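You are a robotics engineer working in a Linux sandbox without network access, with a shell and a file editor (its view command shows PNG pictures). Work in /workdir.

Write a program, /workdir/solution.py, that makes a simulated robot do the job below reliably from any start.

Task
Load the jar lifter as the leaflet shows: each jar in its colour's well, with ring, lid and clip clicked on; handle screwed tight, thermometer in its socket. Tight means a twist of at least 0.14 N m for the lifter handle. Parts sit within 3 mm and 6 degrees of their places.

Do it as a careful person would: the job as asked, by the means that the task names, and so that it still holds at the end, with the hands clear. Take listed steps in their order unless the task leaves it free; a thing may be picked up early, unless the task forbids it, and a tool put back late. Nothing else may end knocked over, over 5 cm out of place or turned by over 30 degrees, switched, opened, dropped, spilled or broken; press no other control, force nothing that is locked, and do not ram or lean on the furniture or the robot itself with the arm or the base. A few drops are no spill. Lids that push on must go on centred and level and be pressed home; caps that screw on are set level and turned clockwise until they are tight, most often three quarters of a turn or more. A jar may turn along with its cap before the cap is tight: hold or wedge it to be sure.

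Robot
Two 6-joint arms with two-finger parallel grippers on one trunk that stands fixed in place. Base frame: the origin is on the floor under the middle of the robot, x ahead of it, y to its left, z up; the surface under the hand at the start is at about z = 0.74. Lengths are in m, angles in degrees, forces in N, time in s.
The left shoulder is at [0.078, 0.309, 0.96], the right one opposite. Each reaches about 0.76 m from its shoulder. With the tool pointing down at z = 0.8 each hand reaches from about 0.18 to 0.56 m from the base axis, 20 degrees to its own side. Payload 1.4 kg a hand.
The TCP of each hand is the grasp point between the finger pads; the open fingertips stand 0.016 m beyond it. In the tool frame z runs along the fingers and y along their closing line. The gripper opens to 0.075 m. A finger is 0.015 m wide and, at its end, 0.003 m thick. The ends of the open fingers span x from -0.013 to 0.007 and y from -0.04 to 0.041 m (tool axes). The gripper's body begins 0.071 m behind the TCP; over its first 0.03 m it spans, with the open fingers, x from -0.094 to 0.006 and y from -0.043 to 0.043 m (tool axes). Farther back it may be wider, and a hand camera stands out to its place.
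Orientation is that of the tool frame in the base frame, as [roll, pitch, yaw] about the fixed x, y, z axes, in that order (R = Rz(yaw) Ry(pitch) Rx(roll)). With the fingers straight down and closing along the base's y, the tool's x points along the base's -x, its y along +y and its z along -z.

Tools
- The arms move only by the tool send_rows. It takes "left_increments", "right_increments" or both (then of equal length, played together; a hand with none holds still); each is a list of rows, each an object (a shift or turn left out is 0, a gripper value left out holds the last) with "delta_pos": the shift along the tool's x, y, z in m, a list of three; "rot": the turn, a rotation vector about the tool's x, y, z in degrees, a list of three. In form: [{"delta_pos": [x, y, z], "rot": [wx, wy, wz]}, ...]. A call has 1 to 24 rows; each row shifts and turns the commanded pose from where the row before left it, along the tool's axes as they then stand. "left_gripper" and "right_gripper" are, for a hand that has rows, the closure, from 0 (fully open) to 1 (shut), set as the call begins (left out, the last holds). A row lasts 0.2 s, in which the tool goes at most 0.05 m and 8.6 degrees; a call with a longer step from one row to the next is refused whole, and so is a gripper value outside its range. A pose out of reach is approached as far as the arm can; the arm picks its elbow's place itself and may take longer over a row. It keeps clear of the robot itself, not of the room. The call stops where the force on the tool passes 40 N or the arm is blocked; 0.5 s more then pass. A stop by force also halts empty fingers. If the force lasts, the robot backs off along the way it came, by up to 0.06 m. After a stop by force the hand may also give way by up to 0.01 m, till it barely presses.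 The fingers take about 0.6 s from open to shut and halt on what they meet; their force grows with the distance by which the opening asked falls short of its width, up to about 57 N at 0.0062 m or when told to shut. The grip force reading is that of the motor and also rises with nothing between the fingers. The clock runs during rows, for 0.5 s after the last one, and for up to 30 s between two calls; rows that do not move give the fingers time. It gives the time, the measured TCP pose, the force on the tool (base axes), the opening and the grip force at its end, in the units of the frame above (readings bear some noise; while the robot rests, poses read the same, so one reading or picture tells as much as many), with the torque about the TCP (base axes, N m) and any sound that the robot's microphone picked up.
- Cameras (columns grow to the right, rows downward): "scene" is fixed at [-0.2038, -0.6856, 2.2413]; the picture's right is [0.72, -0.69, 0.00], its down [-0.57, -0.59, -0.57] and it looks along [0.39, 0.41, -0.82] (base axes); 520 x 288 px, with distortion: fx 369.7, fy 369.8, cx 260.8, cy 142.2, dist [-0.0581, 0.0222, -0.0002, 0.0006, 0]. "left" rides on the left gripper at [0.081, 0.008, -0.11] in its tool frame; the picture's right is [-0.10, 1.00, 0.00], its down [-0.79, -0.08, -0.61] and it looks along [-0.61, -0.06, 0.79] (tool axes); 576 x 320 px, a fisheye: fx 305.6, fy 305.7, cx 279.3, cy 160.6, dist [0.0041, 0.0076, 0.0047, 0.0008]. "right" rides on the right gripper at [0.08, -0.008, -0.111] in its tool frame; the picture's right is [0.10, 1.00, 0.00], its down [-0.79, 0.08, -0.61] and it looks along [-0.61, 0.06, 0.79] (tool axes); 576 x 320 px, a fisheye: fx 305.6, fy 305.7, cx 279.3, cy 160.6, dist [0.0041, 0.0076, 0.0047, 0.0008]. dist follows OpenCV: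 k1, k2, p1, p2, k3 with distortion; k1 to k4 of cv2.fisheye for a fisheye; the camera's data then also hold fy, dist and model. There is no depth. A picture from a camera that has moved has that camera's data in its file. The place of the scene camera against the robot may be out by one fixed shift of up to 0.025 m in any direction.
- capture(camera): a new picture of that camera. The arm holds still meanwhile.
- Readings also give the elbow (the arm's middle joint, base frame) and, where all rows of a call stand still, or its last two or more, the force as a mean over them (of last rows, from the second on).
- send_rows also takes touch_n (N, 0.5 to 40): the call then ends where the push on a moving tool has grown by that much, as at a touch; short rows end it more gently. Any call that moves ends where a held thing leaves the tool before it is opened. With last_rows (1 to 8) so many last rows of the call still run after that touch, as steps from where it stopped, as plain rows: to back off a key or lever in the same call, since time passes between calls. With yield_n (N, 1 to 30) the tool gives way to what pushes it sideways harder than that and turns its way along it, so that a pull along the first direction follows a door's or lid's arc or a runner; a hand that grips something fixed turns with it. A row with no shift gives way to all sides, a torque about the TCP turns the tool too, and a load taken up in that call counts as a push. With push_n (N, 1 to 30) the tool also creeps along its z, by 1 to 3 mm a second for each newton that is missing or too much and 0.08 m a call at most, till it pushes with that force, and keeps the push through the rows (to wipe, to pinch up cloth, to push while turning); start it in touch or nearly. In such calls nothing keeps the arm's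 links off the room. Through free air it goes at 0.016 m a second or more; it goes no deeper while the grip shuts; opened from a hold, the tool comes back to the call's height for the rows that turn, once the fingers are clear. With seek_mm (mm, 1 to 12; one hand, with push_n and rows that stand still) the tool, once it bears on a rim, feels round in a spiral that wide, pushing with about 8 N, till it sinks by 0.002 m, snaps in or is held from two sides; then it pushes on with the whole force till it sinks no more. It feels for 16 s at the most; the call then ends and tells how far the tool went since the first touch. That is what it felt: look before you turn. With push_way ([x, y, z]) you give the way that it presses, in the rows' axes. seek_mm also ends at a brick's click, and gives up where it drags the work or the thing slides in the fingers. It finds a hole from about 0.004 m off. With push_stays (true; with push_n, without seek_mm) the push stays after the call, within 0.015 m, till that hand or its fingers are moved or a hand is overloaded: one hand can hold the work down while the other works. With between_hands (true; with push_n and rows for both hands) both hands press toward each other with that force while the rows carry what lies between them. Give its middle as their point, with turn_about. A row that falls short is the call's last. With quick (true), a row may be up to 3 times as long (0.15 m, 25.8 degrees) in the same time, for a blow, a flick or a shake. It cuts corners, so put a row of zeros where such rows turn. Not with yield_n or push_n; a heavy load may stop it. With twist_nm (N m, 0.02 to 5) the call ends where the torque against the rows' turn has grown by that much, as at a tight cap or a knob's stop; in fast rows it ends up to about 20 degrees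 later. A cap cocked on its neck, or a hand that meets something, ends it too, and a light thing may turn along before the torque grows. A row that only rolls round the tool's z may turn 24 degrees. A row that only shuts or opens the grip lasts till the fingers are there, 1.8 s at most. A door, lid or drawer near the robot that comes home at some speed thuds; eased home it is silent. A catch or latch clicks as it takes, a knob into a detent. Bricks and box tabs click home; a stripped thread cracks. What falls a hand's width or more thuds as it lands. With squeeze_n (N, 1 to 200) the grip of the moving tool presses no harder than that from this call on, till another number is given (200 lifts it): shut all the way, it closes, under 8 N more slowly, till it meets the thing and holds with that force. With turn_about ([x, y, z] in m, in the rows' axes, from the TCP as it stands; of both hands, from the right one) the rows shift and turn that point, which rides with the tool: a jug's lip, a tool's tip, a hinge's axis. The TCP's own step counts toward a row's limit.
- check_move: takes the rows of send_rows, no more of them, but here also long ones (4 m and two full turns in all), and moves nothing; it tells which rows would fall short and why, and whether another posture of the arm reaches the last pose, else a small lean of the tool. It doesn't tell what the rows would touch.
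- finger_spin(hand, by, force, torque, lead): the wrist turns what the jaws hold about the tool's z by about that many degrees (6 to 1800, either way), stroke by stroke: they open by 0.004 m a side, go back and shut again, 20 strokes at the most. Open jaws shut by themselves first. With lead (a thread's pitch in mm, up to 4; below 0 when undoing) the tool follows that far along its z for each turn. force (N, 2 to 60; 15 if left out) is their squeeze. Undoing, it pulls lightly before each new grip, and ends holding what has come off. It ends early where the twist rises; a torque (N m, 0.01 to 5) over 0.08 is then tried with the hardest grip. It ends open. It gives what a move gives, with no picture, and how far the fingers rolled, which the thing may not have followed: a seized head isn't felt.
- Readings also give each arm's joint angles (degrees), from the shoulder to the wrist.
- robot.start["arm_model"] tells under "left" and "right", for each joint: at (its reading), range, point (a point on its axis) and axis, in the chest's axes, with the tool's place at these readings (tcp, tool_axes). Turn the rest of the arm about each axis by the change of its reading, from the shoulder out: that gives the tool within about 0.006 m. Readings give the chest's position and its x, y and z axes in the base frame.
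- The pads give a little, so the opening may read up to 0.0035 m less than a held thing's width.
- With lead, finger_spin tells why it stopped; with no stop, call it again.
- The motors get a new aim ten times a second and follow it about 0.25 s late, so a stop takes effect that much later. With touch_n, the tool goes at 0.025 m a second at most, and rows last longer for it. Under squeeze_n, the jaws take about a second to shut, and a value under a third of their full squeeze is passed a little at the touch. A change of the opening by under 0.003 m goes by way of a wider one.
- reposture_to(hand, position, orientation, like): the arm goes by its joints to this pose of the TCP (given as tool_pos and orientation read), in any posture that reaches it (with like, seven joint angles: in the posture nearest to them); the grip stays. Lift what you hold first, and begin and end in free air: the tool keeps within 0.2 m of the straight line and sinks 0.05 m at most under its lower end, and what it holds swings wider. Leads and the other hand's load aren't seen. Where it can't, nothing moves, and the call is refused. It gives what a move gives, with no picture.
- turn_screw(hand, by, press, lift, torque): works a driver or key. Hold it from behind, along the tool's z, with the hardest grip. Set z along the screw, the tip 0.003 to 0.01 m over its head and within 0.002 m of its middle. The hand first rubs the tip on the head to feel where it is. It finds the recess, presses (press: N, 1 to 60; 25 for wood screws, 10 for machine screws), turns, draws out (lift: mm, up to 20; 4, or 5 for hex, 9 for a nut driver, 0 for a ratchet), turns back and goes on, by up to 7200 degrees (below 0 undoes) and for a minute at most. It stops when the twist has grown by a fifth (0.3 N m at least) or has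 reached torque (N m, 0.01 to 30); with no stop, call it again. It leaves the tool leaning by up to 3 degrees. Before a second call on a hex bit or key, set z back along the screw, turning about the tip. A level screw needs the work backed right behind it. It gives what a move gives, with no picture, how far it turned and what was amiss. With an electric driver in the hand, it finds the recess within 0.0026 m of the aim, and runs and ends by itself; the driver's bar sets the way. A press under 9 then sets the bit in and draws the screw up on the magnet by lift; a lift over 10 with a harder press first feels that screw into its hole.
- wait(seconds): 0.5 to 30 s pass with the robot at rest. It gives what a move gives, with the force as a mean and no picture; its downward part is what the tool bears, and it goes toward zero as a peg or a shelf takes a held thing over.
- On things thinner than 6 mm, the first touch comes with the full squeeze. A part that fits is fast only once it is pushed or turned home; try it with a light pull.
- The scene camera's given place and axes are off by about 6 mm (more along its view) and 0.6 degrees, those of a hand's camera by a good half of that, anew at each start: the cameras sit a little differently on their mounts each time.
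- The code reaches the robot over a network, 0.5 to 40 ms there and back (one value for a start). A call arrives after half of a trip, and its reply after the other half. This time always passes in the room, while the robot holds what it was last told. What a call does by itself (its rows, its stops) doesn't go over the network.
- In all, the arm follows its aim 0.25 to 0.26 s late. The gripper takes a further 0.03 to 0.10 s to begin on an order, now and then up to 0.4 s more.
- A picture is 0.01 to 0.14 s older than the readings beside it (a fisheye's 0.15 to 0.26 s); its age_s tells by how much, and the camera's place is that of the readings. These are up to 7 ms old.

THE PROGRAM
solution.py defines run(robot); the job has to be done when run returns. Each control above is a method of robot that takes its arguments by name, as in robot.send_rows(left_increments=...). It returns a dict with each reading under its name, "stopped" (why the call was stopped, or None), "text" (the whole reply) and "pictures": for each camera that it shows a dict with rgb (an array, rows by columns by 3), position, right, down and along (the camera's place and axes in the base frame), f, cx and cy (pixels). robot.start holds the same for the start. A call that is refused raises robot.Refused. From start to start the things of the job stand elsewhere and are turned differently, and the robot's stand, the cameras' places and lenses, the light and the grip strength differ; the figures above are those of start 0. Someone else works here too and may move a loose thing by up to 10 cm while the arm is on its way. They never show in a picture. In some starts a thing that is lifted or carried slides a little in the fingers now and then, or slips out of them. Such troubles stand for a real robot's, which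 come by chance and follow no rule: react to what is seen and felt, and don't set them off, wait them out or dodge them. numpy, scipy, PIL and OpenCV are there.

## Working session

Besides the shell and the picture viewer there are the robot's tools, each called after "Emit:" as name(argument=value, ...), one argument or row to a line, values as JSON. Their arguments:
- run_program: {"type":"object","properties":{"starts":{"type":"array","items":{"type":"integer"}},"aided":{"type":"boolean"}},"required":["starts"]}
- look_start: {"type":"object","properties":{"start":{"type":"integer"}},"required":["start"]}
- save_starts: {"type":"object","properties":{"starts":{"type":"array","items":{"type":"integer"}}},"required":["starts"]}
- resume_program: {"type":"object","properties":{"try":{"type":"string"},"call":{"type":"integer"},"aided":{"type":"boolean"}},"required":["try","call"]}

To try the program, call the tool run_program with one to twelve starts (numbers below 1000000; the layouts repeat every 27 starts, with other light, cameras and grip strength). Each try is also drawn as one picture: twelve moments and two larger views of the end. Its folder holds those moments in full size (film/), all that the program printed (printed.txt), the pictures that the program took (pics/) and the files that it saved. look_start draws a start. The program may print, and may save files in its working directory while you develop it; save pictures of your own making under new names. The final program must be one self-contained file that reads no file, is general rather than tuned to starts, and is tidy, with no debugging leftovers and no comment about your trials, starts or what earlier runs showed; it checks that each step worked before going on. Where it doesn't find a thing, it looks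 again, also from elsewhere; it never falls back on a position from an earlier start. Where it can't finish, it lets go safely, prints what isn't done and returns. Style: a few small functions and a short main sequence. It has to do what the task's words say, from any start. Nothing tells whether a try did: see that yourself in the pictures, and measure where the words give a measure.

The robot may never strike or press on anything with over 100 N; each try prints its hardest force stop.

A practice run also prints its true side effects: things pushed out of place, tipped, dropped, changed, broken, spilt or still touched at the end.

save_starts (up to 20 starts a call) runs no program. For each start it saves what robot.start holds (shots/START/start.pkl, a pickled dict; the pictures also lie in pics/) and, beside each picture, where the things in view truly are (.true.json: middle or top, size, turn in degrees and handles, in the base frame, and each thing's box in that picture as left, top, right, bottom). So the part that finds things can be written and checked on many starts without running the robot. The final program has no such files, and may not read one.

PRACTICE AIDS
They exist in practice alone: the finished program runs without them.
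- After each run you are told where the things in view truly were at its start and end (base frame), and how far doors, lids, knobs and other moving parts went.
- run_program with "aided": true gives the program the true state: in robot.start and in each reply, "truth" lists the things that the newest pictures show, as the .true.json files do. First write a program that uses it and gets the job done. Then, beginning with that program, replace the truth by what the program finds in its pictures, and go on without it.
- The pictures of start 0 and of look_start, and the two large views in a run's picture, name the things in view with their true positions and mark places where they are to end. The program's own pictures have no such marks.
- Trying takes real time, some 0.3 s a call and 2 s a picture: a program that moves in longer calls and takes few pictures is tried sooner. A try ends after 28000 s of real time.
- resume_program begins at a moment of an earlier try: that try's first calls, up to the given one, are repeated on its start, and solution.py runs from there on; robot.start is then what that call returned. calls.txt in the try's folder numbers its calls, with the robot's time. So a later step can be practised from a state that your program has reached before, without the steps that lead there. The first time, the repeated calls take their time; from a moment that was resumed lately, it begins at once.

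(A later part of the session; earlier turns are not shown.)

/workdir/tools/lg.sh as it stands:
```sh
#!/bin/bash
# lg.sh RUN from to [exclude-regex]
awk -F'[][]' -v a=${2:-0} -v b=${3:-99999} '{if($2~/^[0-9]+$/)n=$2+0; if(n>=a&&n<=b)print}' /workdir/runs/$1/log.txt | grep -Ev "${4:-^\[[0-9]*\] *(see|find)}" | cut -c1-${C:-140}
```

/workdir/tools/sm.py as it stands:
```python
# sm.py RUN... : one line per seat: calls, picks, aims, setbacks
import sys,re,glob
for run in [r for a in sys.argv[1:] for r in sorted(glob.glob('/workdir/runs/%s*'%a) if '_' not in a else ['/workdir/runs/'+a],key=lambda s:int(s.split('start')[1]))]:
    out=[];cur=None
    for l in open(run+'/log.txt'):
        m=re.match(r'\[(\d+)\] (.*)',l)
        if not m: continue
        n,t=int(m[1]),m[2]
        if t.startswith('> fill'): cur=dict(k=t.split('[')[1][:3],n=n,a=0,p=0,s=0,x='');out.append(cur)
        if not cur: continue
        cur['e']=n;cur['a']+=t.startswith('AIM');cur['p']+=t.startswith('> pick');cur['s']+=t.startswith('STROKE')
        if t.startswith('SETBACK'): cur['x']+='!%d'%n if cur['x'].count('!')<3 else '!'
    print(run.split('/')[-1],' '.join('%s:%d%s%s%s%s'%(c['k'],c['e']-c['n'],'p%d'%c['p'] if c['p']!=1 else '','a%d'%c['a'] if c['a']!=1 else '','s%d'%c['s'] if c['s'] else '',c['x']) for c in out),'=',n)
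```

Emit:
run_program(
  starts=[0,15,17,21,1,3,2,10,20,5,9,18],
  aided=true,
)

```text
start 0: the simulator could not run this start; take another

start 15: the program ran to its end; ended at 1006 s after 520 calls; force stops 0; side effects: lifter handle is still touched; picture: runs/024_start15/film.png
truly, at the start (base frame, m): jar lifter middle [0.46, 0.1, 0.761], turned -90.0 degrees; bottled plum jar middle [0.501, 0.289, 0.781], turned 142.0 degrees; rubber ring middle [0.435, -0.069, 0.762], turned -90.0 degrees; bottling lid middle [0.286, -0.128, 0.747], turned -71.0 degrees; bottled apricot jar middle [0.508, 0.553, 0.781], turned -100.0 degrees; rubber ring middle [0.435, -0.155, 0.762], turned -90.0 degrees; bottling lid middle [0.602, -0.238, 0.747], turned -92.0 degrees; bottled gooseberry jar middle [0.421, 0.421, 0.781], turned 89.0 degrees; rubber ring middle [0.435, -0.241, 0.762], turned -90.0 degrees; bottling lid middle [0.727, -0.124, 0.747], turned 67.0 degrees; bottling thermometer middle [0.651, 0.007, 0.752], turned -138.0 degrees; spring clip middle [0.605, 0.191, 0.759], turned 105.0 degrees; spring clip middle [0.302, 0.262, 0.759], turned 110.0 degrees; spring clip middle [0.556, 0.377, 0.759], turned 80.0 degrees; lifter handle middle [0.551, -0.041, 0.752], turned 119.0 degrees; ring board middle [0.435, -0.155, 0.752], turned -90.0 degrees
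truly, at the end (base frame, m): jar lifter middle [0.46, 0.1, 0.761], turned -90.0 degrees; bottled plum jar middle [0.501, 0.289, 0.781], turned 142.0 degrees; rubber ring middle [0.435, -0.069, 0.762], turned -90.0 degrees; bottling lid middle [0.286, -0.128, 0.747], turned -71.0 degrees; bottled apricot jar middle [0.508, 0.553, 0.781], turned -100.0 degrees; rubber ring middle [0.435, -0.155, 0.762], turned -90.0 degrees; bottling lid middle [0.602, -0.238, 0.747], turned -92.0 degrees; bottled gooseberry jar middle [0.421, 0.421, 0.781], turned 89.0 degrees; rubber ring middle [0.435, -0.241, 0.762], turned -90.0 degrees; bottling lid middle [0.478, -0.346, 0.747], turned 113.0 degrees; bottling thermometer middle [0.651, 0.007, 0.752], turned -138.0 degrees; spring clip middle [0.605, 0.191, 0.759], turned 105.0 degrees; spring clip middle [0.302, 0.262, 0.759], turned 110.0 degrees; spring clip middle [0.556, 0.377, 0.759], turned 80.0 degrees; lifter handle middle [0.457, 0.098, 0.848], turned -167.0 degrees; ring board middle [0.435, -0.155, 0.752], turned -90.0 degrees
Setback: the handle won't go into its seat
RuntimeError('cap')

start 17: the program ran to its end; ended at 1501 s after 520 calls; force stops 0; side effects: lifter handle is still touched; picture: runs/024_start17/film.png
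truly, at the start (base frame, m): jar lifter middle [0.46, -0.1, 0.761], turned -90.0 degrees; bottled plum jar middle [0.263, -0.036, 0.781], turned -88.0 degrees; rubber ring middle [0.419, -0.317, 0.762], turned -90.0 degrees; bottling lid middle [0.516, -0.253, 0.747], turned -97.0 degrees; bottled apricot jar middle [0.452, 0.306, 0.781], turned 42.0 degrees; rubber ring middle [0.419, -0.403, 0.762], turned -90.0 degrees; bottling lid middle [0.515, -0.392, 0.747], turned 73.0 degrees; bottled gooseberry jar middle [0.369, 0.173, 0.781], turned -118.0 degrees; rubber ring middle [0.42, -0.489, 0.762], turned -90.0 degrees; bottling lid middle [0.804, -0.314, 0.747], turned 81.0 degrees; bottling thermometer middle [0.664, -0.218, 0.752], turned -114.0 degrees; spring clip middle [0.525, 0.197, 0.759], turned 19.0 degrees; spring clip middle [0.622, 0.027, 0.759], turned -91.0 degrees; spring clip middle [0.53, 0.071, 0.759], turned -25.0 degrees; lifter handle middle [0.628, -0.157, 0.752], turned 109.0 degrees; ring board middle [0.419, -0.403, 0.752], turned -90.0 degrees
truly, at the end (base frame, m): jar lifter middle [0.46, -0.1, 0.761], turned -90.0 degrees; bottled plum jar middle [0.263, -0.036, 0.781], turned -88.0 degrees; rubber ring middle [0.419, -0.317, 0.762], turned -90.0 degrees; bottling lid middle [0.516, -0.253, 0.747], turned -97.0 degrees; bottled apricot jar middle [0.452, 0.306, 0.781], turned 42.0 degrees; rubber ring middle [0.419, -0.403, 0.762], turned -90.0 degrees; bottling lid middle [0.515, -0.392, 0.747], turned 73.0 degrees; bottled gooseberry jar middle [0.369, 0.173, 0.781], turned -118.0 degrees; rubber ring middle [0.42, -0.489, 0.762], turned -90.0 degrees; bottling lid middle [0.813, -0.208, 0.747], turned 58.0 degrees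; bottling thermometer middle [0.664, -0.218, 0.752], turned -114.0 degrees; spring clip middle [0.525, 0.197, 0.759], turned 19.0 degrees; spring clip middle [0.622, 0.027, 0.759], turned -91.0 degrees; spring clip middle [0.53, 0.071, 0.759], turned -25.0 degrees; lifter handle middle [0.46, -0.1, 0.842], turned -157.0 degrees; drilled block middle [0.618, -0.302, 0.759], turned -86.0 degrees
RuntimeError('cap')

start 21: the simulator could not run this start; take another

start 1: the simulator could not run this start; take another

start 3: the simulator could not run this start; take another

start 2: the simulator could not run this start; take another

start 10: the simulator could not run this start; take another

start 20: the program ran to its end; ended at 1296 s after 520 calls; force stops 0; side effects: none; picture: runs/024_start20/film.png
truly, at the start (base frame, m): jar lifter middle [0.431, -0.006, 0.761], turned -89.0 degrees; bottled plum jar middle [0.297, 0.145, 0.781], turned -2.0 degrees; rubber ring middle [0.35, -0.194, 0.762], turned -70.0 degrees; bottling lid middle [0.694, -0.331, 0.747], turned 99.0 degrees; bottled apricot jar middle [0.558, 0.215, 0.781], turned 119.0 degrees; rubber ring middle [0.38, -0.275, 0.762], turned -70.0 degrees; bottling lid middle [0.613, 0.043, 0.747], turned 109.0 degrees; bottled gooseberry jar middle [0.394, 0.466, 0.781], turned 179.0 degrees; rubber ring middle [0.41, -0.355, 0.762], turned -70.0 degrees; bottling lid middle [0.538, -0.203, 0.747], turned 120.0 degrees; bottling thermometer middle [0.689, -0.246, 0.752], turned 124.0 degrees; spring clip middle [0.627, 0.404, 0.759], turned -151.0 degrees; spring clip middle [0.473, 0.406, 0.759], turned -123.0 degrees; spring clip middle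 [0.347, 0.246, 0.759], turned 139.0 degrees; lifter handle middle [0.672, -0.169, 0.752], turned -180.0 degrees; ring board middle [0.38, -0.275, 0.752], turned -70.0 degrees
truly, at the end (base frame, m): jar lifter middle [0.427, -0.009, 0.761], turned -98.0 degrees; bottled plum jar middle [0.297, 0.145, 0.781], turned -2.0 degrees; rubber ring middle [0.35, -0.194, 0.762], turned -70.0 degrees; bottling lid middle [0.694, -0.331, 0.747], turned 99.0 degrees; bottled apricot jar middle [0.558, 0.215, 0.781], turned 119.0 degrees; rubber ring middle [0.38, -0.275, 0.762], turned -70.0 degrees; bottling lid middle [0.613, 0.043, 0.747], turned 109.0 degrees; bottled gooseberry jar middle [0.394, 0.466, 0.781], turned 179.0 degrees; rubber ring middle [0.41, -0.355, 0.762], turned -70.0 degrees; bottling lid middle [0.526, -0.204, 0.747], turned 118.0 degrees; bottling thermometer middle [0.438, -0.46, 0.752], turned 127.0 degrees; spring clip middle [0.627, 0.404, 0.759], turned -151.0 degrees; spring clip middle [0.473, 0.406, 0.759], turned -123.0 degrees; spring clip middle [0.347, 0.246, 0.759], turned 139.0 degrees; lifter handle middle [0.427, -0.009, 0.839], turned 154.0 degrees; drilled block middle [0.587, -0.196, 0.759], turned -90.0 degrees
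Setback: the handle doesn't get tight
RuntimeError('cap')

start 5: the program ran to its end; ended at 1461 s after 520 calls; force stops 0; side effects: none; picture: runs/024_start5/film.png
truly, at the start (base frame, m): jar lifter middle [0.392, 0.064, 0.761], turned -96.0 degrees; bottled plum jar middle [0.633, 0.412, 0.781], turned -59.0 degrees; rubber ring middle [0.489, -0.125, 0.762], turned -88.0 degrees; bottling lid middle [0.603, -0.115, 0.747], turned 164.0 degrees; bottled apricot jar middle [0.611, -0.008, 0.781], turned -71.0 degrees; rubber ring middle [0.493, -0.211, 0.762], turned -88.0 degrees; bottling lid middle [0.57, 0.146, 0.747], turned -59.0 degrees; bottled gooseberry jar middle [0.489, 0.373, 0.781], turned 90.0 degrees; rubber ring middle [0.497, -0.297, 0.762], turned -88.0 degrees; bottling lid middle [0.529, -0.398, 0.747], turned 121.0 degrees; bottling thermometer middle [0.381, -0.168, 0.752], turned -27.0 degrees; spring clip middle [0.446, 0.242, 0.759], turned 22.0 degrees; spring clip middle [0.686, 0.149, 0.759], turned 140.0 degrees; spring clip middle [0.539, 0.251, 0.759], turned -114.0 degrees; lifter handle middle [0.777, -0.047, 0.752], turned -122.0 degrees; ring board middle [0.493, -0.211, 0.752], turned -88.0 degrees
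truly, at the end (base frame, m): jar lifter middle [0.392, 0.064, 0.761], turned -96.0 degrees; bottled plum jar middle [0.633, 0.412, 0.781], turned -59.0 degrees; rubber ring middle [0.489, -0.125, 0.762], turned -88.0 degrees; bottling lid middle [0.603, -0.115, 0.747], turned 164.0 degrees; bottled apricot jar middle [0.295, -0.159, 0.781], turned -122.0 degrees; rubber ring middle [0.493, -0.211, 0.762], turned -88.0 degrees; bottling lid middle [0.57, 0.146, 0.747], turned -59.0 degrees; bottled gooseberry jar middle [0.489, 0.373, 0.781], turned 90.0 degrees; rubber ring middle [0.497, -0.297, 0.762], turned -88.0 degrees; bottling lid middle [0.529, -0.398, 0.747], turned 121.0 degrees; bottling thermometer middle [0.381, -0.168, 0.752], turned -27.0 degrees; spring clip middle [0.446, 0.242, 0.759], turned 22.0 degrees; spring clip middle [0.686, 0.149, 0.759], turned 140.0 degrees; spring clip middle [0.539, 0.251, 0.759], turned -114.0 degrees; lifter handle middle [0.723, 0.0, 0.752], turned -117.0 degrees
Setback: the handle can't be drawn nearer
Setback: the handle slipped out
RuntimeError('cap')

start 9: the simulator could not run this start; take another

start 18: the program ran to its end; ended at 1312 s after 520 calls; force stops 0; side effects: none; picture: runs/024_start18/film.png
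truly, at the start (base frame, m): jar lifter middle [0.455, 0.116, 0.761], turned -90.0 degrees; bottled plum jar middle [0.616, 0.191, 0.781], turned -26.0 degrees; rubber ring middle [0.425, -0.041, 0.762], turned -94.0 degrees; bottling lid middle [0.529, -0.164, 0.747], turned 117.0 degrees; bottled apricot jar middle [0.314, 0.383, 0.781], turned 30.0 degrees; rubber ring middle [0.42, -0.127, 0.762], turned -94.0 degrees; bottling lid middle [0.521, -0.294, 0.747], turned 77.0 degrees; bottled gooseberry jar middle [0.484, 0.275, 0.781], turned -90.0 degrees; rubber ring middle [0.415, -0.212, 0.762], turned -94.0 degrees; bottling lid middle [0.734, -0.248, 0.747], turned 94.0 degrees; bottling thermometer middle [0.401, -0.375, 0.752], turned 30.0 degrees; spring clip middle [0.442, 0.36, 0.759], turned 153.0 degrees; spring clip middle [0.618, 0.296, 0.759], turned -56.0 degrees; spring clip middle [0.557, 0.389, 0.759], turned 99.0 degrees; lifter handle middle [0.684, -0.002, 0.752], turned 51.0 degrees; ring board middle [0.42, -0.127, 0.752], turned -94.0 degrees
truly, at the end (base frame, m): jar lifter middle [0.446, 0.12, 0.761], turned -98.0 degrees; bottled plum jar middle [0.616, 0.191, 0.781], turned -26.0 degrees; rubber ring middle [0.425, -0.041, 0.762], turned -94.0 degrees; bottling lid middle [0.529, -0.164, 0.747], turned 117.0 degrees; bottled apricot jar middle [0.314, 0.383, 0.781], turned 30.0 degrees; rubber ring middle [0.42, -0.127, 0.762], turned -94.0 degrees; bottling lid middle [0.521, -0.294, 0.747], turned 77.0 degrees; bottled gooseberry jar middle [0.484, 0.275, 0.781], turned -90.0 degrees; rubber ring middle [0.415, -0.212, 0.762], turned -94.0 degrees; bottling lid middle [0.54, -0.384, 0.747], turned 15.0 degrees; bottling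 thermometer middle [0.401, -0.375, 0.752], turned 30.0 degrees; spring clip middle [0.442, 0.36, 0.759], turned 153.0 degrees; spring clip middle [0.618, 0.296, 0.759], turned -56.0 degrees; spring clip middle [0.557, 0.389, 0.759], turned 99.0 degrees; lifter handle middle [0.446, 0.12, 0.839], turned 99.0 degrees; ring board middle [0.42, -0.127, 0.752], turned -94.0 degrees
Setback: the handle doesn't get tight
RuntimeError('cap')
```

```bash
cd /workdir; ls -d runs/024*; ls runs/024_start0 2>/dev/null | head; python3 tools/sm.py 024; grep -h cpu runs/024*/log.txt; du -sh runs/024_start15; df -h /workdir | tail -1; tools/lg.sh 024_start18 60 520 | grep -v "survey\|recover" | cut -c1-130
```

```text
runs/024_start0
runs/024_start1
runs/024_start10
runs/024_start15
runs/024_start17
runs/024_start18
runs/024_start2
runs/024_start20
runs/024_start21
runs/024_start3
runs/024_start5
runs/024_start9
log.txt
pics
printed.txt
snap0006.pkl
snap0008.pkl
snap0010.pkl
snap0012.pkl
snap0014.pkl
snap0016.pkl
snap0018.pkl
024_start0 han:0p0a0 = 68
024_start1 han:0p0a0 = 67
024_start2  = 65
024_start3 han:0p0a0 = 74
024_start5 han:455p2a0!65!507 = 520
024_start9  = 70
024_start10 han:0p0a0 = 68
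024_start15 han:452p4a14!72!72!433 = 520
024_start17 han:457p2s1!135!135!355!!! = 520
024_start18 han:451p3a2s16!469 = 520
024_start20 han:401p3s13!485 = 520
024_start21 han:0p0a0 = 65
[520] cpu 244.38
[520] cpu 425.85
[520] cpu 241.73
[520] cpu 230.07
[520] cpu 430.54
153M	runs/024_start15
/dev/vda        252G  5.3G   76G   7% /
[69] > fill [handle/lift]
[69] > pick lid2 <R w53 lean45 c2.2>
[91] AT [-1.4 0.3 -1.3 -0.1 1.2 -0.2] q [5 78 -52 -71 0 1] cant0 droop [-2.9 -0.1 -3.8 0.2 0.4 0.0]
[94] > put_down R
[99] > release R [540 -383 0] .. R
[105] < release T
[106] > uncover handle
[106] > rake handle
[106] SHOVE L r721 c2689 [-51.3 18.4] tilt65
[106] SHOVE R r721 c721 [-46.1 29.9] tilt61
[117] AT [0.3 -0.1 -0.3 0.0 1.0 0.6] q [20 88 -64 -85 -7 -40] cant30 droop [-2.3 -0.2 -3.0 0.0 0.3 -0.0]
[167] > pick handle <R w14 lean-119 c5.7> 0
[176] AT [0.3 -1.2 -0.2 0.3 -0.0 0.2] q [36 85 -60 -62 -21 113] cant24 droop [0.5 -2.1 2.8 -0.0 -0.3 -0.2]
[179] > put_down R 
[186] > release R [268 -500 7] .. R
[192] < release T
[193] > pick handle <R w32 lean49 c1.2> 2
[203] AT [-0.5 0.4 -0.1 -0.2 -0.1 -0.0] q [13 38 40 -62 -34 59] cant0 droop [1.3 -1.4 1.5 -0.0 -0.4 0.1]
[206] > insert R [handle/lift]
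[211] > observe L [455.0 117.0 35.2] (lifter handle)
[220] < observe T
[241] AIM [0.0 0.0] [1.5 0.6 14.4 0.5 -2.4 -123.3] calls 13
[265] AIM [-0.4 0.4] [1.0 1.7 14.3 1.1 -2.8 -120.0] calls 13
[273] HOME T [-3.8 -4.8 5.5 1.2 1.3 174.3] Fz [1.4 -0.4 -0.1 -5.8] 
[273] > release R [455 117 30] .. L
[279] < release T
[279] SEATED [handle/lift] [0.0 -0.0 4.5 -0.0 -0.0 0.0]
[279] > tighten [handle/lift]
[300] STROKE 108 20 [0, 6, 5, 2, 6, 3] err[3.6 2.8 0.4] at[452 114 103] t0/0.0 y42 [452 114 21] t0/0.0 y-89
[312] STROKE 108 20 [2, 3, 4, 1, 0, 0] err[3.4 2.8 -0.1] at[452 114 103] t0/0.0 y-63 [452 114 21] t0/0.0 y-89
[324] STROKE 108 20 [0, -3, 2, -1, 3, -1] err[3.3 2.8 0.6] at[452 114 102] t0/0.0 y-169 [452 114 21] t0/0.0 y-89
[336] STROKE 108 20 [5, 4, 4, 3, 4, -5] err[3.2 2.8 0.4] at[452 114 102] t0/0.0 y85 [452 114 21] t0/0.0 y-89
[348] STROKE 108 20 [3, 5, 1, 6, 1, 4] err[3.2 2.8 0.1] at[452 114 102] t0/0.0 y-21 [452 114 21] t0/0.0 y-89
[360] STROKE 108 20 [-1, 5, 1, 4, 1, 2] err[3.1 2.8 -0.0] at[452 114 102] t0/0.0 y-128 [452 114 21] t0/0.0 y-89
[372] STROKE 108 20 [-5, 4, 0, 2, -2, -2] err[3.0 2.8 0.5] at[452 114 101] t0/0.0 y125 [452 114 21] t0/0.0 y-89
[384] STROKE 108 20 [6, 8, 1, 8, 4, 6] err[3.0 2.8 0.2] at[452 114 101] t0/0.0 y22 [452 114 21] t0/0.0 y-89
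[394] STROKE 108 20 [3, 5, 6, 7, 7, 1] err[2.9 2.7 -0.1] at[452 114 101] t0/0.0 y-86 [452 114 21] t0/0.0 y-89
[405] STROKE 108 20 [-3, 3, 5, 2, 0, -4] err[2.9 2.7 0.7] at[452 114 100] t0/0.0 y167 [452 114 21] t0/0.0 y-89
[415] STROKE 108 20 [5, 7, 7, 4, 5, 3] err[2.9 2.7 0.2] at[452 114 100] t0/0.0 y64 [452 114 21] t0/0.0 y-89
[427] STROKE 108 20 [3, 3, 4, 5, 5, 2] err[2.8 2.7 0.0] at[452 114 100] t0/0.0 y-43 [452 114 21] t0/0.0 y-89
[439] STROKE 108 20 [-2, 1, 0, 12, 16, 4] err[2.8 2.7 0.8] at[452 114 99] t0/0.0 y-150 [452 114 21] t0/0.0 y-89
[449] STROKE 108 20 [9, 33, 27, 15, 22, -2] err[2.8 2.7 0.5] at[452 114 99] t0/0.0 y116 [452 114 21] t0/0.0 y-89
[460] STROKE 108 24 [2, 30, 19, 25, 40, 0] err[2.8 1.7 0.3] at[452 115 99] t0/0.0 y107 [452 115 21] t0/0.0 y-89
[461] > inspect L [handle/lift] handle
[461] > observe L [454.7 116.7 35.2] (lifter handle)
[469] < observe F
[469] < inspect F
[469] INSPECT F [-5.6 4.7 1.1 -0.1 -0.2 0.0]
[469] SETBACK tighten the handle doesn't get tight
[500] > tighten [handle/lift]
[516] STROKE 126 20 [3, 28, 18, 18, 14, 1] err[1.4 0.8 0.2] at[446 120 99] t0/0.0 y99 [446 120 21] t0/0.0 y-97
[520] > clear_away 
[520] cap
[520] cpu 241.73
```

```bash
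cd /workdir && free -m; dmesg 2>/dev/null | grep -i -E "oom|killed" | tail -8 | cut -c1-200; for r in 0 9 17 15; do echo $r $(ls -l --time-style=+%H:%M:%S runs/024_start$r/snap*.pkl | awk 'NR%12==1{print substr($7,length($7)-7,4)"@"$6}') $(ls -l --time-style=+%H:%M:%S runs/024_start$r/log.txt | awk '{print $6}'); done;  r=023_start7; echo $(ls -l --time-style=+%H:%M:%S runs/$r/snap*.pkl | awk 'NR%25==1{print substr($7,length($7)-7,4)"@"$6}'); ls -l --time-style=+%H:%M:%S runs/024_start17 | grep -v snap; tail -2 runs/024_start0/log.txt runs/024_start2/log.txt runs/024_start3/log.txt | cut -c1-100
```

```text
               total        used        free      shared  buff/cache   available
Mem:            3984         378        3160          13         681        3606
Swap:              0           0           0
0 0006@09:33:05 0033@09:34:28 09:37:21
9 0007@09:33:41 0035@09:35:19 09:58:13
17 0006@09:32:30 0033@09:33:43 0076@09:37:10 0135@10:00:47 0179@10:03:38 0243@10:07:12 0297@10:09:50 0353@10:11:40 0396@10:14:55 0440@10:17:53 0470@10:19:20 0514@10:21:05 10:21:22
15 0006@09:32:30 0033@09:33:45 0072@09:36:24 0113@09:59:20 0161@10:01:25 0200@10:03:53 0231@10:05:33 0260@10:06:42 0289@10:07:42 0320@10:08:39 0353@10:09:39 0384@10:10:34 0413@10:11:32 0457@10:13:38 0489@10:15:53 0520@10:17:22 10:17:22
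0006@07:43:20 0074@07:46:58 0147@07:49:40 0287@07:53:54 0547@08:00:51 0793@08:08:20 0881@08:11:03 0965@08:14:00 1066@08:17:04 1165@08:19:57 1269@08:23:22 1342@08:25:59
total 84272
-rw-r--r-- 1 agent agent   11205 00:00:00 calls.txt
drwxr-xr-x 2 agent agent    4096 10:22:22 film
-rw-r--r-- 1 agent agent 1681459 00:00:00 film.png
-rw-r--r-- 1 agent agent 1068629 10:21:22 log.pkl
-rw-r--r-- 1 agent agent   26994 10:21:22 log.txt
drwxr-xr-x 2 agent agent   12288 10:21:05 pics
-rw-r--r-- 1 agent agent      20 10:21:22 printed.txt
-rw-r--r-- 1 agent agent   85299 09:32:14 solution.pytail: option used in invalid context -- 2
```

```bash
cd /workdir; wc -l src/*.py exp/dev.py; free -m; nproc; df -h /workdir | tail -1
```

```text
  141 src/a_geom.py
  135 src/b_shapes.py
   23 src/c_models.py
   88 src/d_vision.py
  241 src/e_world.py
  198 src/f_arms.py
   85 src/g_find.py
  194 src/h_plan.py
  114 src/i_look.py
  142 src/j_skills.py
  133 src/k_fit.py
   81 src/l_job.py
  110 exp/dev.py
 1685 total
               total        used        free      shared  buff/cache   available
Mem:            3984         374        3196          13         648        3610
Swap:              0           0           0
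2
/dev/vda        252G  5.3G   76G   7% /
```

```bash
cd /workdir; cat src/a_geom.py src/b_shapes.py src/c_models.py
```

```text
"""Load the jar lifter: handle, jars, rings, lids, clips, thermometer.

Lengths are in mm and angles in degrees; z is measured from the table top. A pose is a 4 x 4
matrix, and most functions take stacks of them. One Kalman filter holds the errors of both arms and
the poses of all things; each picture updates it by matching the things' edges.
"""
import collections
import copy
import functools
import itertools

import cv2
import numpy as np
from scipy.optimize import differential_evolution
from scipy.spatial import ConvexHull
from scipy.spatial.transform import Rotation

# ---------------------------------------------------------------------------------------- poses


def shift(x=0.0, y=0.0, z=0.0):
    offset = np.stack(np.broadcast_arrays(x, y, z), -1)
    pose = np.tile(np.eye(4), offset.shape[:-1] + (1, 1))
    pose[..., :3, 3] = offset
    return pose


def turn(axis, angle):
    i, j = {"x": (1, 2), "y": (2, 0), "z": (0, 1)}[axis]
    pose = shift(np.zeros(np.shape(angle)))
    pose[..., i, i] = pose[..., j, j] = np.cos(np.radians(angle))
    pose[..., j, i] = np.sin(np.radians(angle))
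    pose[..., i, j] = -pose[..., j, i]
    return pose


def nudged(pose, step):
    """The pose shifted by step[:3] and turned about its own origin by the vector step[3:]."""
    step = np.asarray(step, float)
    out = shift(*np.moveaxis(step[..., :3], -1, 0)) @ pose
    out[..., :3, :3] = Rotation.from_rotvec(step[..., 3:], degrees=True).as_matrix() @ pose[..., :3, :3]
    return out


def step_between(start, end):
    spin = Rotation.from_matrix(end[..., :3, :3] @ np.swapaxes(start[..., :3, :3], -1, -2))
    return np.concatenate([spot(end) - spot(start), spin.as_rotvec(degrees=True)], -1)


def spot(pose):
    return pose[..., :3, 3]


def moved(pose, points):
    return points @ np.swapaxes(pose[..., :3, :3], -1, -2) + pose[..., None, :3, 3]


def size(vectors):
    return np.linalg.norm(vectors, axis=-1)


def angle(y, x):
    return np.degrees(np.arctan2(y, x))


inverse = np.linalg.inv
DOWN = turn("y", 180)

# ----------------------------------------------------------------------------------- kinematics

TABLE = 740.0
SHOULDER = {"left": np.array([60.0, 300, 220]), "right": np.array([60.0, -300, 220])}
AXES = "zyyyxz"
LINKS = [shift(20), shift(z=264), shift(245, 0, 60), shift(z=-74), shift(), shift(-44, 0, -166.3) @ DOWN]
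LOWEST = np.array([-140, -80, -64, -175, -85, -115])
HIGHEST = np.array([140, 112, 75, -5, 85, 115])


def pose_from(position, axes):
    """A pose from the robot's readings, which are in metres from the floor."""
    pose = shift(*np.multiply(position, 1000) - [0, 0, TABLE])
    pose[:3, :3] = axes
    return pose


def frames(side, joints):
    """The frames of the six joints and, last, of the tool."""
    out = [shift(*SHOULDER[side])]
    for axis, link, joint in zip(AXES, LINKS, np.moveaxis(joints, -1, 0)):
        out[-1] = out[-1] @ turn(axis, joint)
        out.append(out[-1] @ link)
    return out


def stance_for(side, tool):
    """The arm's heading, its wrist's reach and height, and the tool's spin, tilt and cant."""
    wrist = tool @ inverse(LINKS[5])
    x, y, z = np.moveaxis(spot(wrist) - SHOULDER[side], -1, 0)
    m = turn("z", -angle(y, x)) @ wrist
    pitch = np.arctan2(m[..., 0, 2], m[..., 2, 2])
    return np.stack([angle(y, x), np.hypot(x, y) - 20 + 74 * np.sin(pitch), z + 74 * np.cos(pitch),
                     angle(m[..., 1, 0], m[..., 0, 0]), angle(-m[..., 2, 0], size(m[..., :2, 0])),
                     angle(m[..., 2, 1], m[..., 2, 2])], -1)


def joints_at(stance):
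    """Joint angles for a stance; out of reach, the elbow comes out past its limit."""
    heading, out, up, spin, tilt, cant = np.moveaxis(stance, -1, 0)
    upper, fore = 264, np.hypot(245, 60)
    bend = np.arccos(np.clip((out**2 + up**2 - upper**2 - fore**2) / (2 * upper * fore), -1, 1))
    shoulder = angle(out, up) - angle(fore * np.sin(bend), upper + fore * np.cos(bend))
    elbow, m = np.degrees(bend) - angle(245, 60), turn("z", spin) @ turn("y", tilt) @ turn("x", cant)
    return np.stack([heading, shoulder, elbow, angle(m[..., 0, 2], m[..., 2, 2]) - shoulder - elbow,
                     angle(-m[..., 1, 2], size(m[..., 1, :2])), angle(m[..., 1, 0], m[..., 1, 1])], -1)


def joints_for(side, tool):
    return joints_at(stance_for(side, tool))


def slack(joints):
    """How far the joints are from the nearest limit."""
    return np.minimum(joints - LOWEST, HIGHEST - joints).min(-1)


def limited(joints):
    return np.clip(joints, LOWEST - 1, HIGHEST + 1)


def torques(chain, point, force):
    """Joint torques (N m) from a force (N) at a point."""
    return np.stack([np.sum(f[..., :3, "xyz".index(axis)] * np.cross(point - spot(f), force), -1)
                     for axis, f in zip(AXES, chain)], -1) / 1000


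def weight_torques(chain):
    centres = spot(chain[2]), spot(chain[3]), spot(chain[6] @ shift(-41, 0, -120))
    return sum(torques(chain, centre, [0, 0, -weight]) * (np.arange(6) < bearers)
               for centre, weight, bearers in zip(centres, (12, 9, 9), (2, 3, 6)))


# --------------------------------------------------------------------------------------- shapes


def circle(radius, spacing):
    a = np.linspace(0, 2 * np.pi, max(8, int(2 * np.pi * radius / spacing)), endpoint=False)
    return np.stack([np.cos(a), np.sin(a), 0 * a], 1)


def between(start, end, spacing):
    count = max(1, round(np.linalg.norm(np.subtract(end, start)) / spacing))
    return np.linspace(start, end, 2 * count + 1)[1::2]


def line(start, end):
    """Rows of point and direction along a straight edge."""
    return [[*point, *(end - start) / size(end - start)] for point in between(start, end, min(2, size(end - start) / 3))]


class Tube:
    """A cylinder along z, with or without a bore."""

    def __init__(self, paint, radius, low, high, bore=0, at=(0, 0)):
        self.paint, self.radius, self.low, self.high, self.bore = paint, radius, low, high, bore
        self.at = np.array([*at, 0.0])
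        spacing = 4 + radius / 5
        hoops = [(r, z) for r in between(bore, radius, spacing) for z in (low, high)]
        hoops += [(radius, z) for z in between(low, high, spacing)]
        self.skin = np.vstack([self.at + circle(r, spacing) * r + [0, 0, z] for r, z in hoops])

    def edges(self, eye):
        """Rows of point and direction along the rims and along the outline seen from eye."""
        out = []
        for r, z in itertools.product({self.radius, self.bore} - {0}, (self.low, self.high)):
            ring = circle(r, 2 + r / 20)
            out.append(np.hstack([self.at + ring * r + [0, 0, z], np.cross([0, 0, 1], ring)]))
        x, y, _ = eye - self.at
        for a in np.arctan2(y, x) + np.array([-1, 1]) * np.arccos(min(1, self.radius / np.hypot(x, y))):
            foot = self.at[:2] + self.radius * np.array([np.cos(a), np.sin(a)])
            out += [[*foot, z, 0, 0, 1] for z in between(self.low, self.high, 3)]
        return np.vstack(out)

    def passed(self, points, eye):
        """How much of the solid lies between each point and the eye."""
        p, d = points - self.at, eye - points + 1e-9
        enter, leave = np.sort([(self.low - p[:, 2]) / d[:, 2], (self.high - p[:, 2]) / d[:, 2]], 0)
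        a, b, c = (np.sum(u[:, :2] * v[:, :2], 1) for u, v in ((d, d), (p, d), (p, p)))
        root = np.sqrt(np.maximum(b * b - a * (c - np.square([[self.radius], [self.bore]])), 0))
        span = np.minimum(leave, (root - b) / a).clip(0, 1) - np.maximum(enter, (-root - b) / a).clip(0, 1)
        return np.subtract(*span.clip(0)) * size(d)

    def gap(self, points):
        out = size(points[..., :2] - self.at[:2]) - self.radius
        over = np.maximum(points[..., 2] - self.high, self.low - points[..., 2])
        return np.where((out > 0) & (over > 0), np.hypot(out, over), np.maximum(out, over))


class Fruit(Tube):
    """A cylinder that shows a colour but no sharp edges."""

    def edges(self, eye):
        return np.zeros((0, 6))


class Hull:
    """The convex solid around some corners."""

    def __init__(self, paint, corners):
        hull = ConvexHull(corners)
        self.paint, self.planes = paint, np.unique(hull.equations.round(6), axis=0)
        pairs = [(i, j) for i, near in enumerate(hull.neighbors) for j in near
                 if i < j and hull.equations[i, :3] @ hull.equations[j, :3] < 0.95]
        ends = [hull.points[np.intersect1d(*hull.simplices[[i, j]])] for i, j in pairs]
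        self.lines = np.vstack([line(a, b) for a, b in ends if size(b - a) > 1])
        inner = [between(middle, (middle + 4 * corner) / 5, 9) for face in hull.points[hull.simplices]
                 for middle in [face.mean(0)] for corner in face]
        self.skin = np.vstack(inner)

    def edges(self, eye):
        return self.lines

    def passed(self, points, eye):
        rate = (eye - points) @ self.planes[:, :3].T + 1e-9
        meet = -(points @ self.planes[:, :3].T + self.planes[:, 3]) / rate
        span = np.where(rate > 0, meet, 1).min(1).clip(0, 1) - np.where(rate < 0, meet, 0).max(1).clip(0, 1)
        return span.clip(0) * size(eye - points)

    def gap(self, points):
        return (points @ self.planes[:, :3].T + self.planes[:, 3]).max(-1)


class Wire:
    """A line to be matched in pictures, with no body."""
    paint = "glass"

    def __init__(self, corners):
        self.skin, self.lines = corners, np.vstack([line(*pair) for pair in zip(corners, corners[1:])])

    def edges(self, eye):
        return self.lines


def box(paint, *spans):
    return Hull(paint, list(itertools.product(*spans)))


def finger(side, opening):
    """Four sections through a finger, from the tip back; the last corner is the front outer one."""
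    sections = [(-9, 0, 1.7, 16.1), (-36.6, 1, 6.6, -11.6), (-71.5, 3, 23.8, -52.8), (-92, 3, 23.8, -62)]
    return np.array([[(x, side * (y + 0.523 * opening), z) for x in (back, 4.9) for y in (inner, outer)]
                     for back, inner, outer, z in sections])


@functools.cache
def gripper(opening):
    """The gripper in the tool frame: two pieces for each finger, rack, rail, motor, camera and bracket."""
    fingers = [Hull("black", np.vstack(finger(side, opening)[piece])) for piece in ([0, 1], [1, 2, 3]) for side in (-1, 1)]
    return fingers + [box("black", (-94, 6), (-24 - opening / 2, 35 - opening / 2), (-76, -62)),
                      box("black", (-84, -2), (-53, 53), (-86, -69)),
                      Tube("black", 30, -200, -86, at=(-44, 0)), Tube("black", 18, -131, -97, at=(84, 0)),
                      box("black", (-20, 84), (-15, 15), (-135, -115))]


def thinned(points, spacing):
    return points[np.unique((points / spacing).round(), axis=0, return_index=True)[1]]


@functools.cache
def probes(opening):
    """Points all over the gripper, closest together at the fingertips."""
    solids = gripper(opening)
    points = np.vstack([s.edges(np.ones(3))[:, :3] for s in solids] + [s.skin for s in solids])
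    tips = [finger(side, opening)[0] for side in (-1, 1)]
    return np.vstack([*tips, thinned(points[points[:, 2] > -15], 7), thinned(points[points[:, 2] <= -15], 18)])


WELLS = {"green": (0, 62), "orange": (53.7, -31), "purple": (-53.7, -31)}
JARS = {"gooseberry jar": ("green", "green"), "apricot jar": ("orange", "apricot"), "plum jar": ("purple", "purple")}
SOCKET = (0, -78)
SHAPES = {
    "lifter": [Tube("grey", 98.3, 4, 12), Tube("any", 9, 12, 42, 3.9, SOCKET), Tube("any", 8.5, 12, 25.2),
               Tube("any", 2.7, 25.2, 35.2), *(Tube(paint, 34.1, 12, 27.7, 29, at) for paint, at in WELLS.items())],
    **{jar: [Tube("glass", 28, 0, 70.6), Tube(paint, 18.6, 73, 82.5), Fruit(paint, 18, 2, 60)] for jar, (_, paint) in JARS.items()},
    "ring": [Tube("red", 28, 0, 4, 22.5)],
    "lid": [Tube("gold", 24, 12.2, 15), Tube("gold", 26.3, 0, 12.2)],
    "clip": [box("black", (-10.2, 10.2), (-7.5, 7.5), (26.4, 37.7)), box("steel", (-31.6, 31.6), (-9, 9), (26, 26.4)),
             box("any", (31.2, 31.6), (-9, 9), (0, 26)), box("any", (-31.6, -31.2), (-9, 9), (0, 26))],
    "handle": [Tube("any", 11.9, 142.3, 146), Tube("black", 15.8, 122, 142.3), Tube("steel", 6.8, 0, 122, 3.3)],
    "thermometer": [Tube("steel", 18.9, 113.2, 126), Tube("steel", 3, 0, 113.2)],
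    "block": [box("brown", (-65, 65), (-35, 35), (0, 38))],
    "board": [box("brown", (-125, 125), (-36, 36), (0, 8)), *(Tube("any", 20.5, 8, 24, 0, (x, 0)) for x in (-86, 0, 86))],
    "shelf": [box("black", (-120, 140), (-460, 460), (90, 165))],
}
# How things that don't stand upright lie on the table, with their heads at the origin.
LYING = {"handle": shift(z=16.7) @ turn("x", 85.8) @ shift(z=-132), "thermometer": shift(z=19.7) @ turn("x", 82) @ shift(z=-120)}
# After how many degrees each thing that isn't round looks the same again.
TURNS = {"lifter": 360, "handle": 360, "thermometer": 360, "clip": 180, "block": 180, "board": 180}
STOCK = ["lifter", *["ring"] * 3, "board", "block", *JARS, *["lid"] * 3, "handle", *["clip"] * 3, "thermometer"]
```

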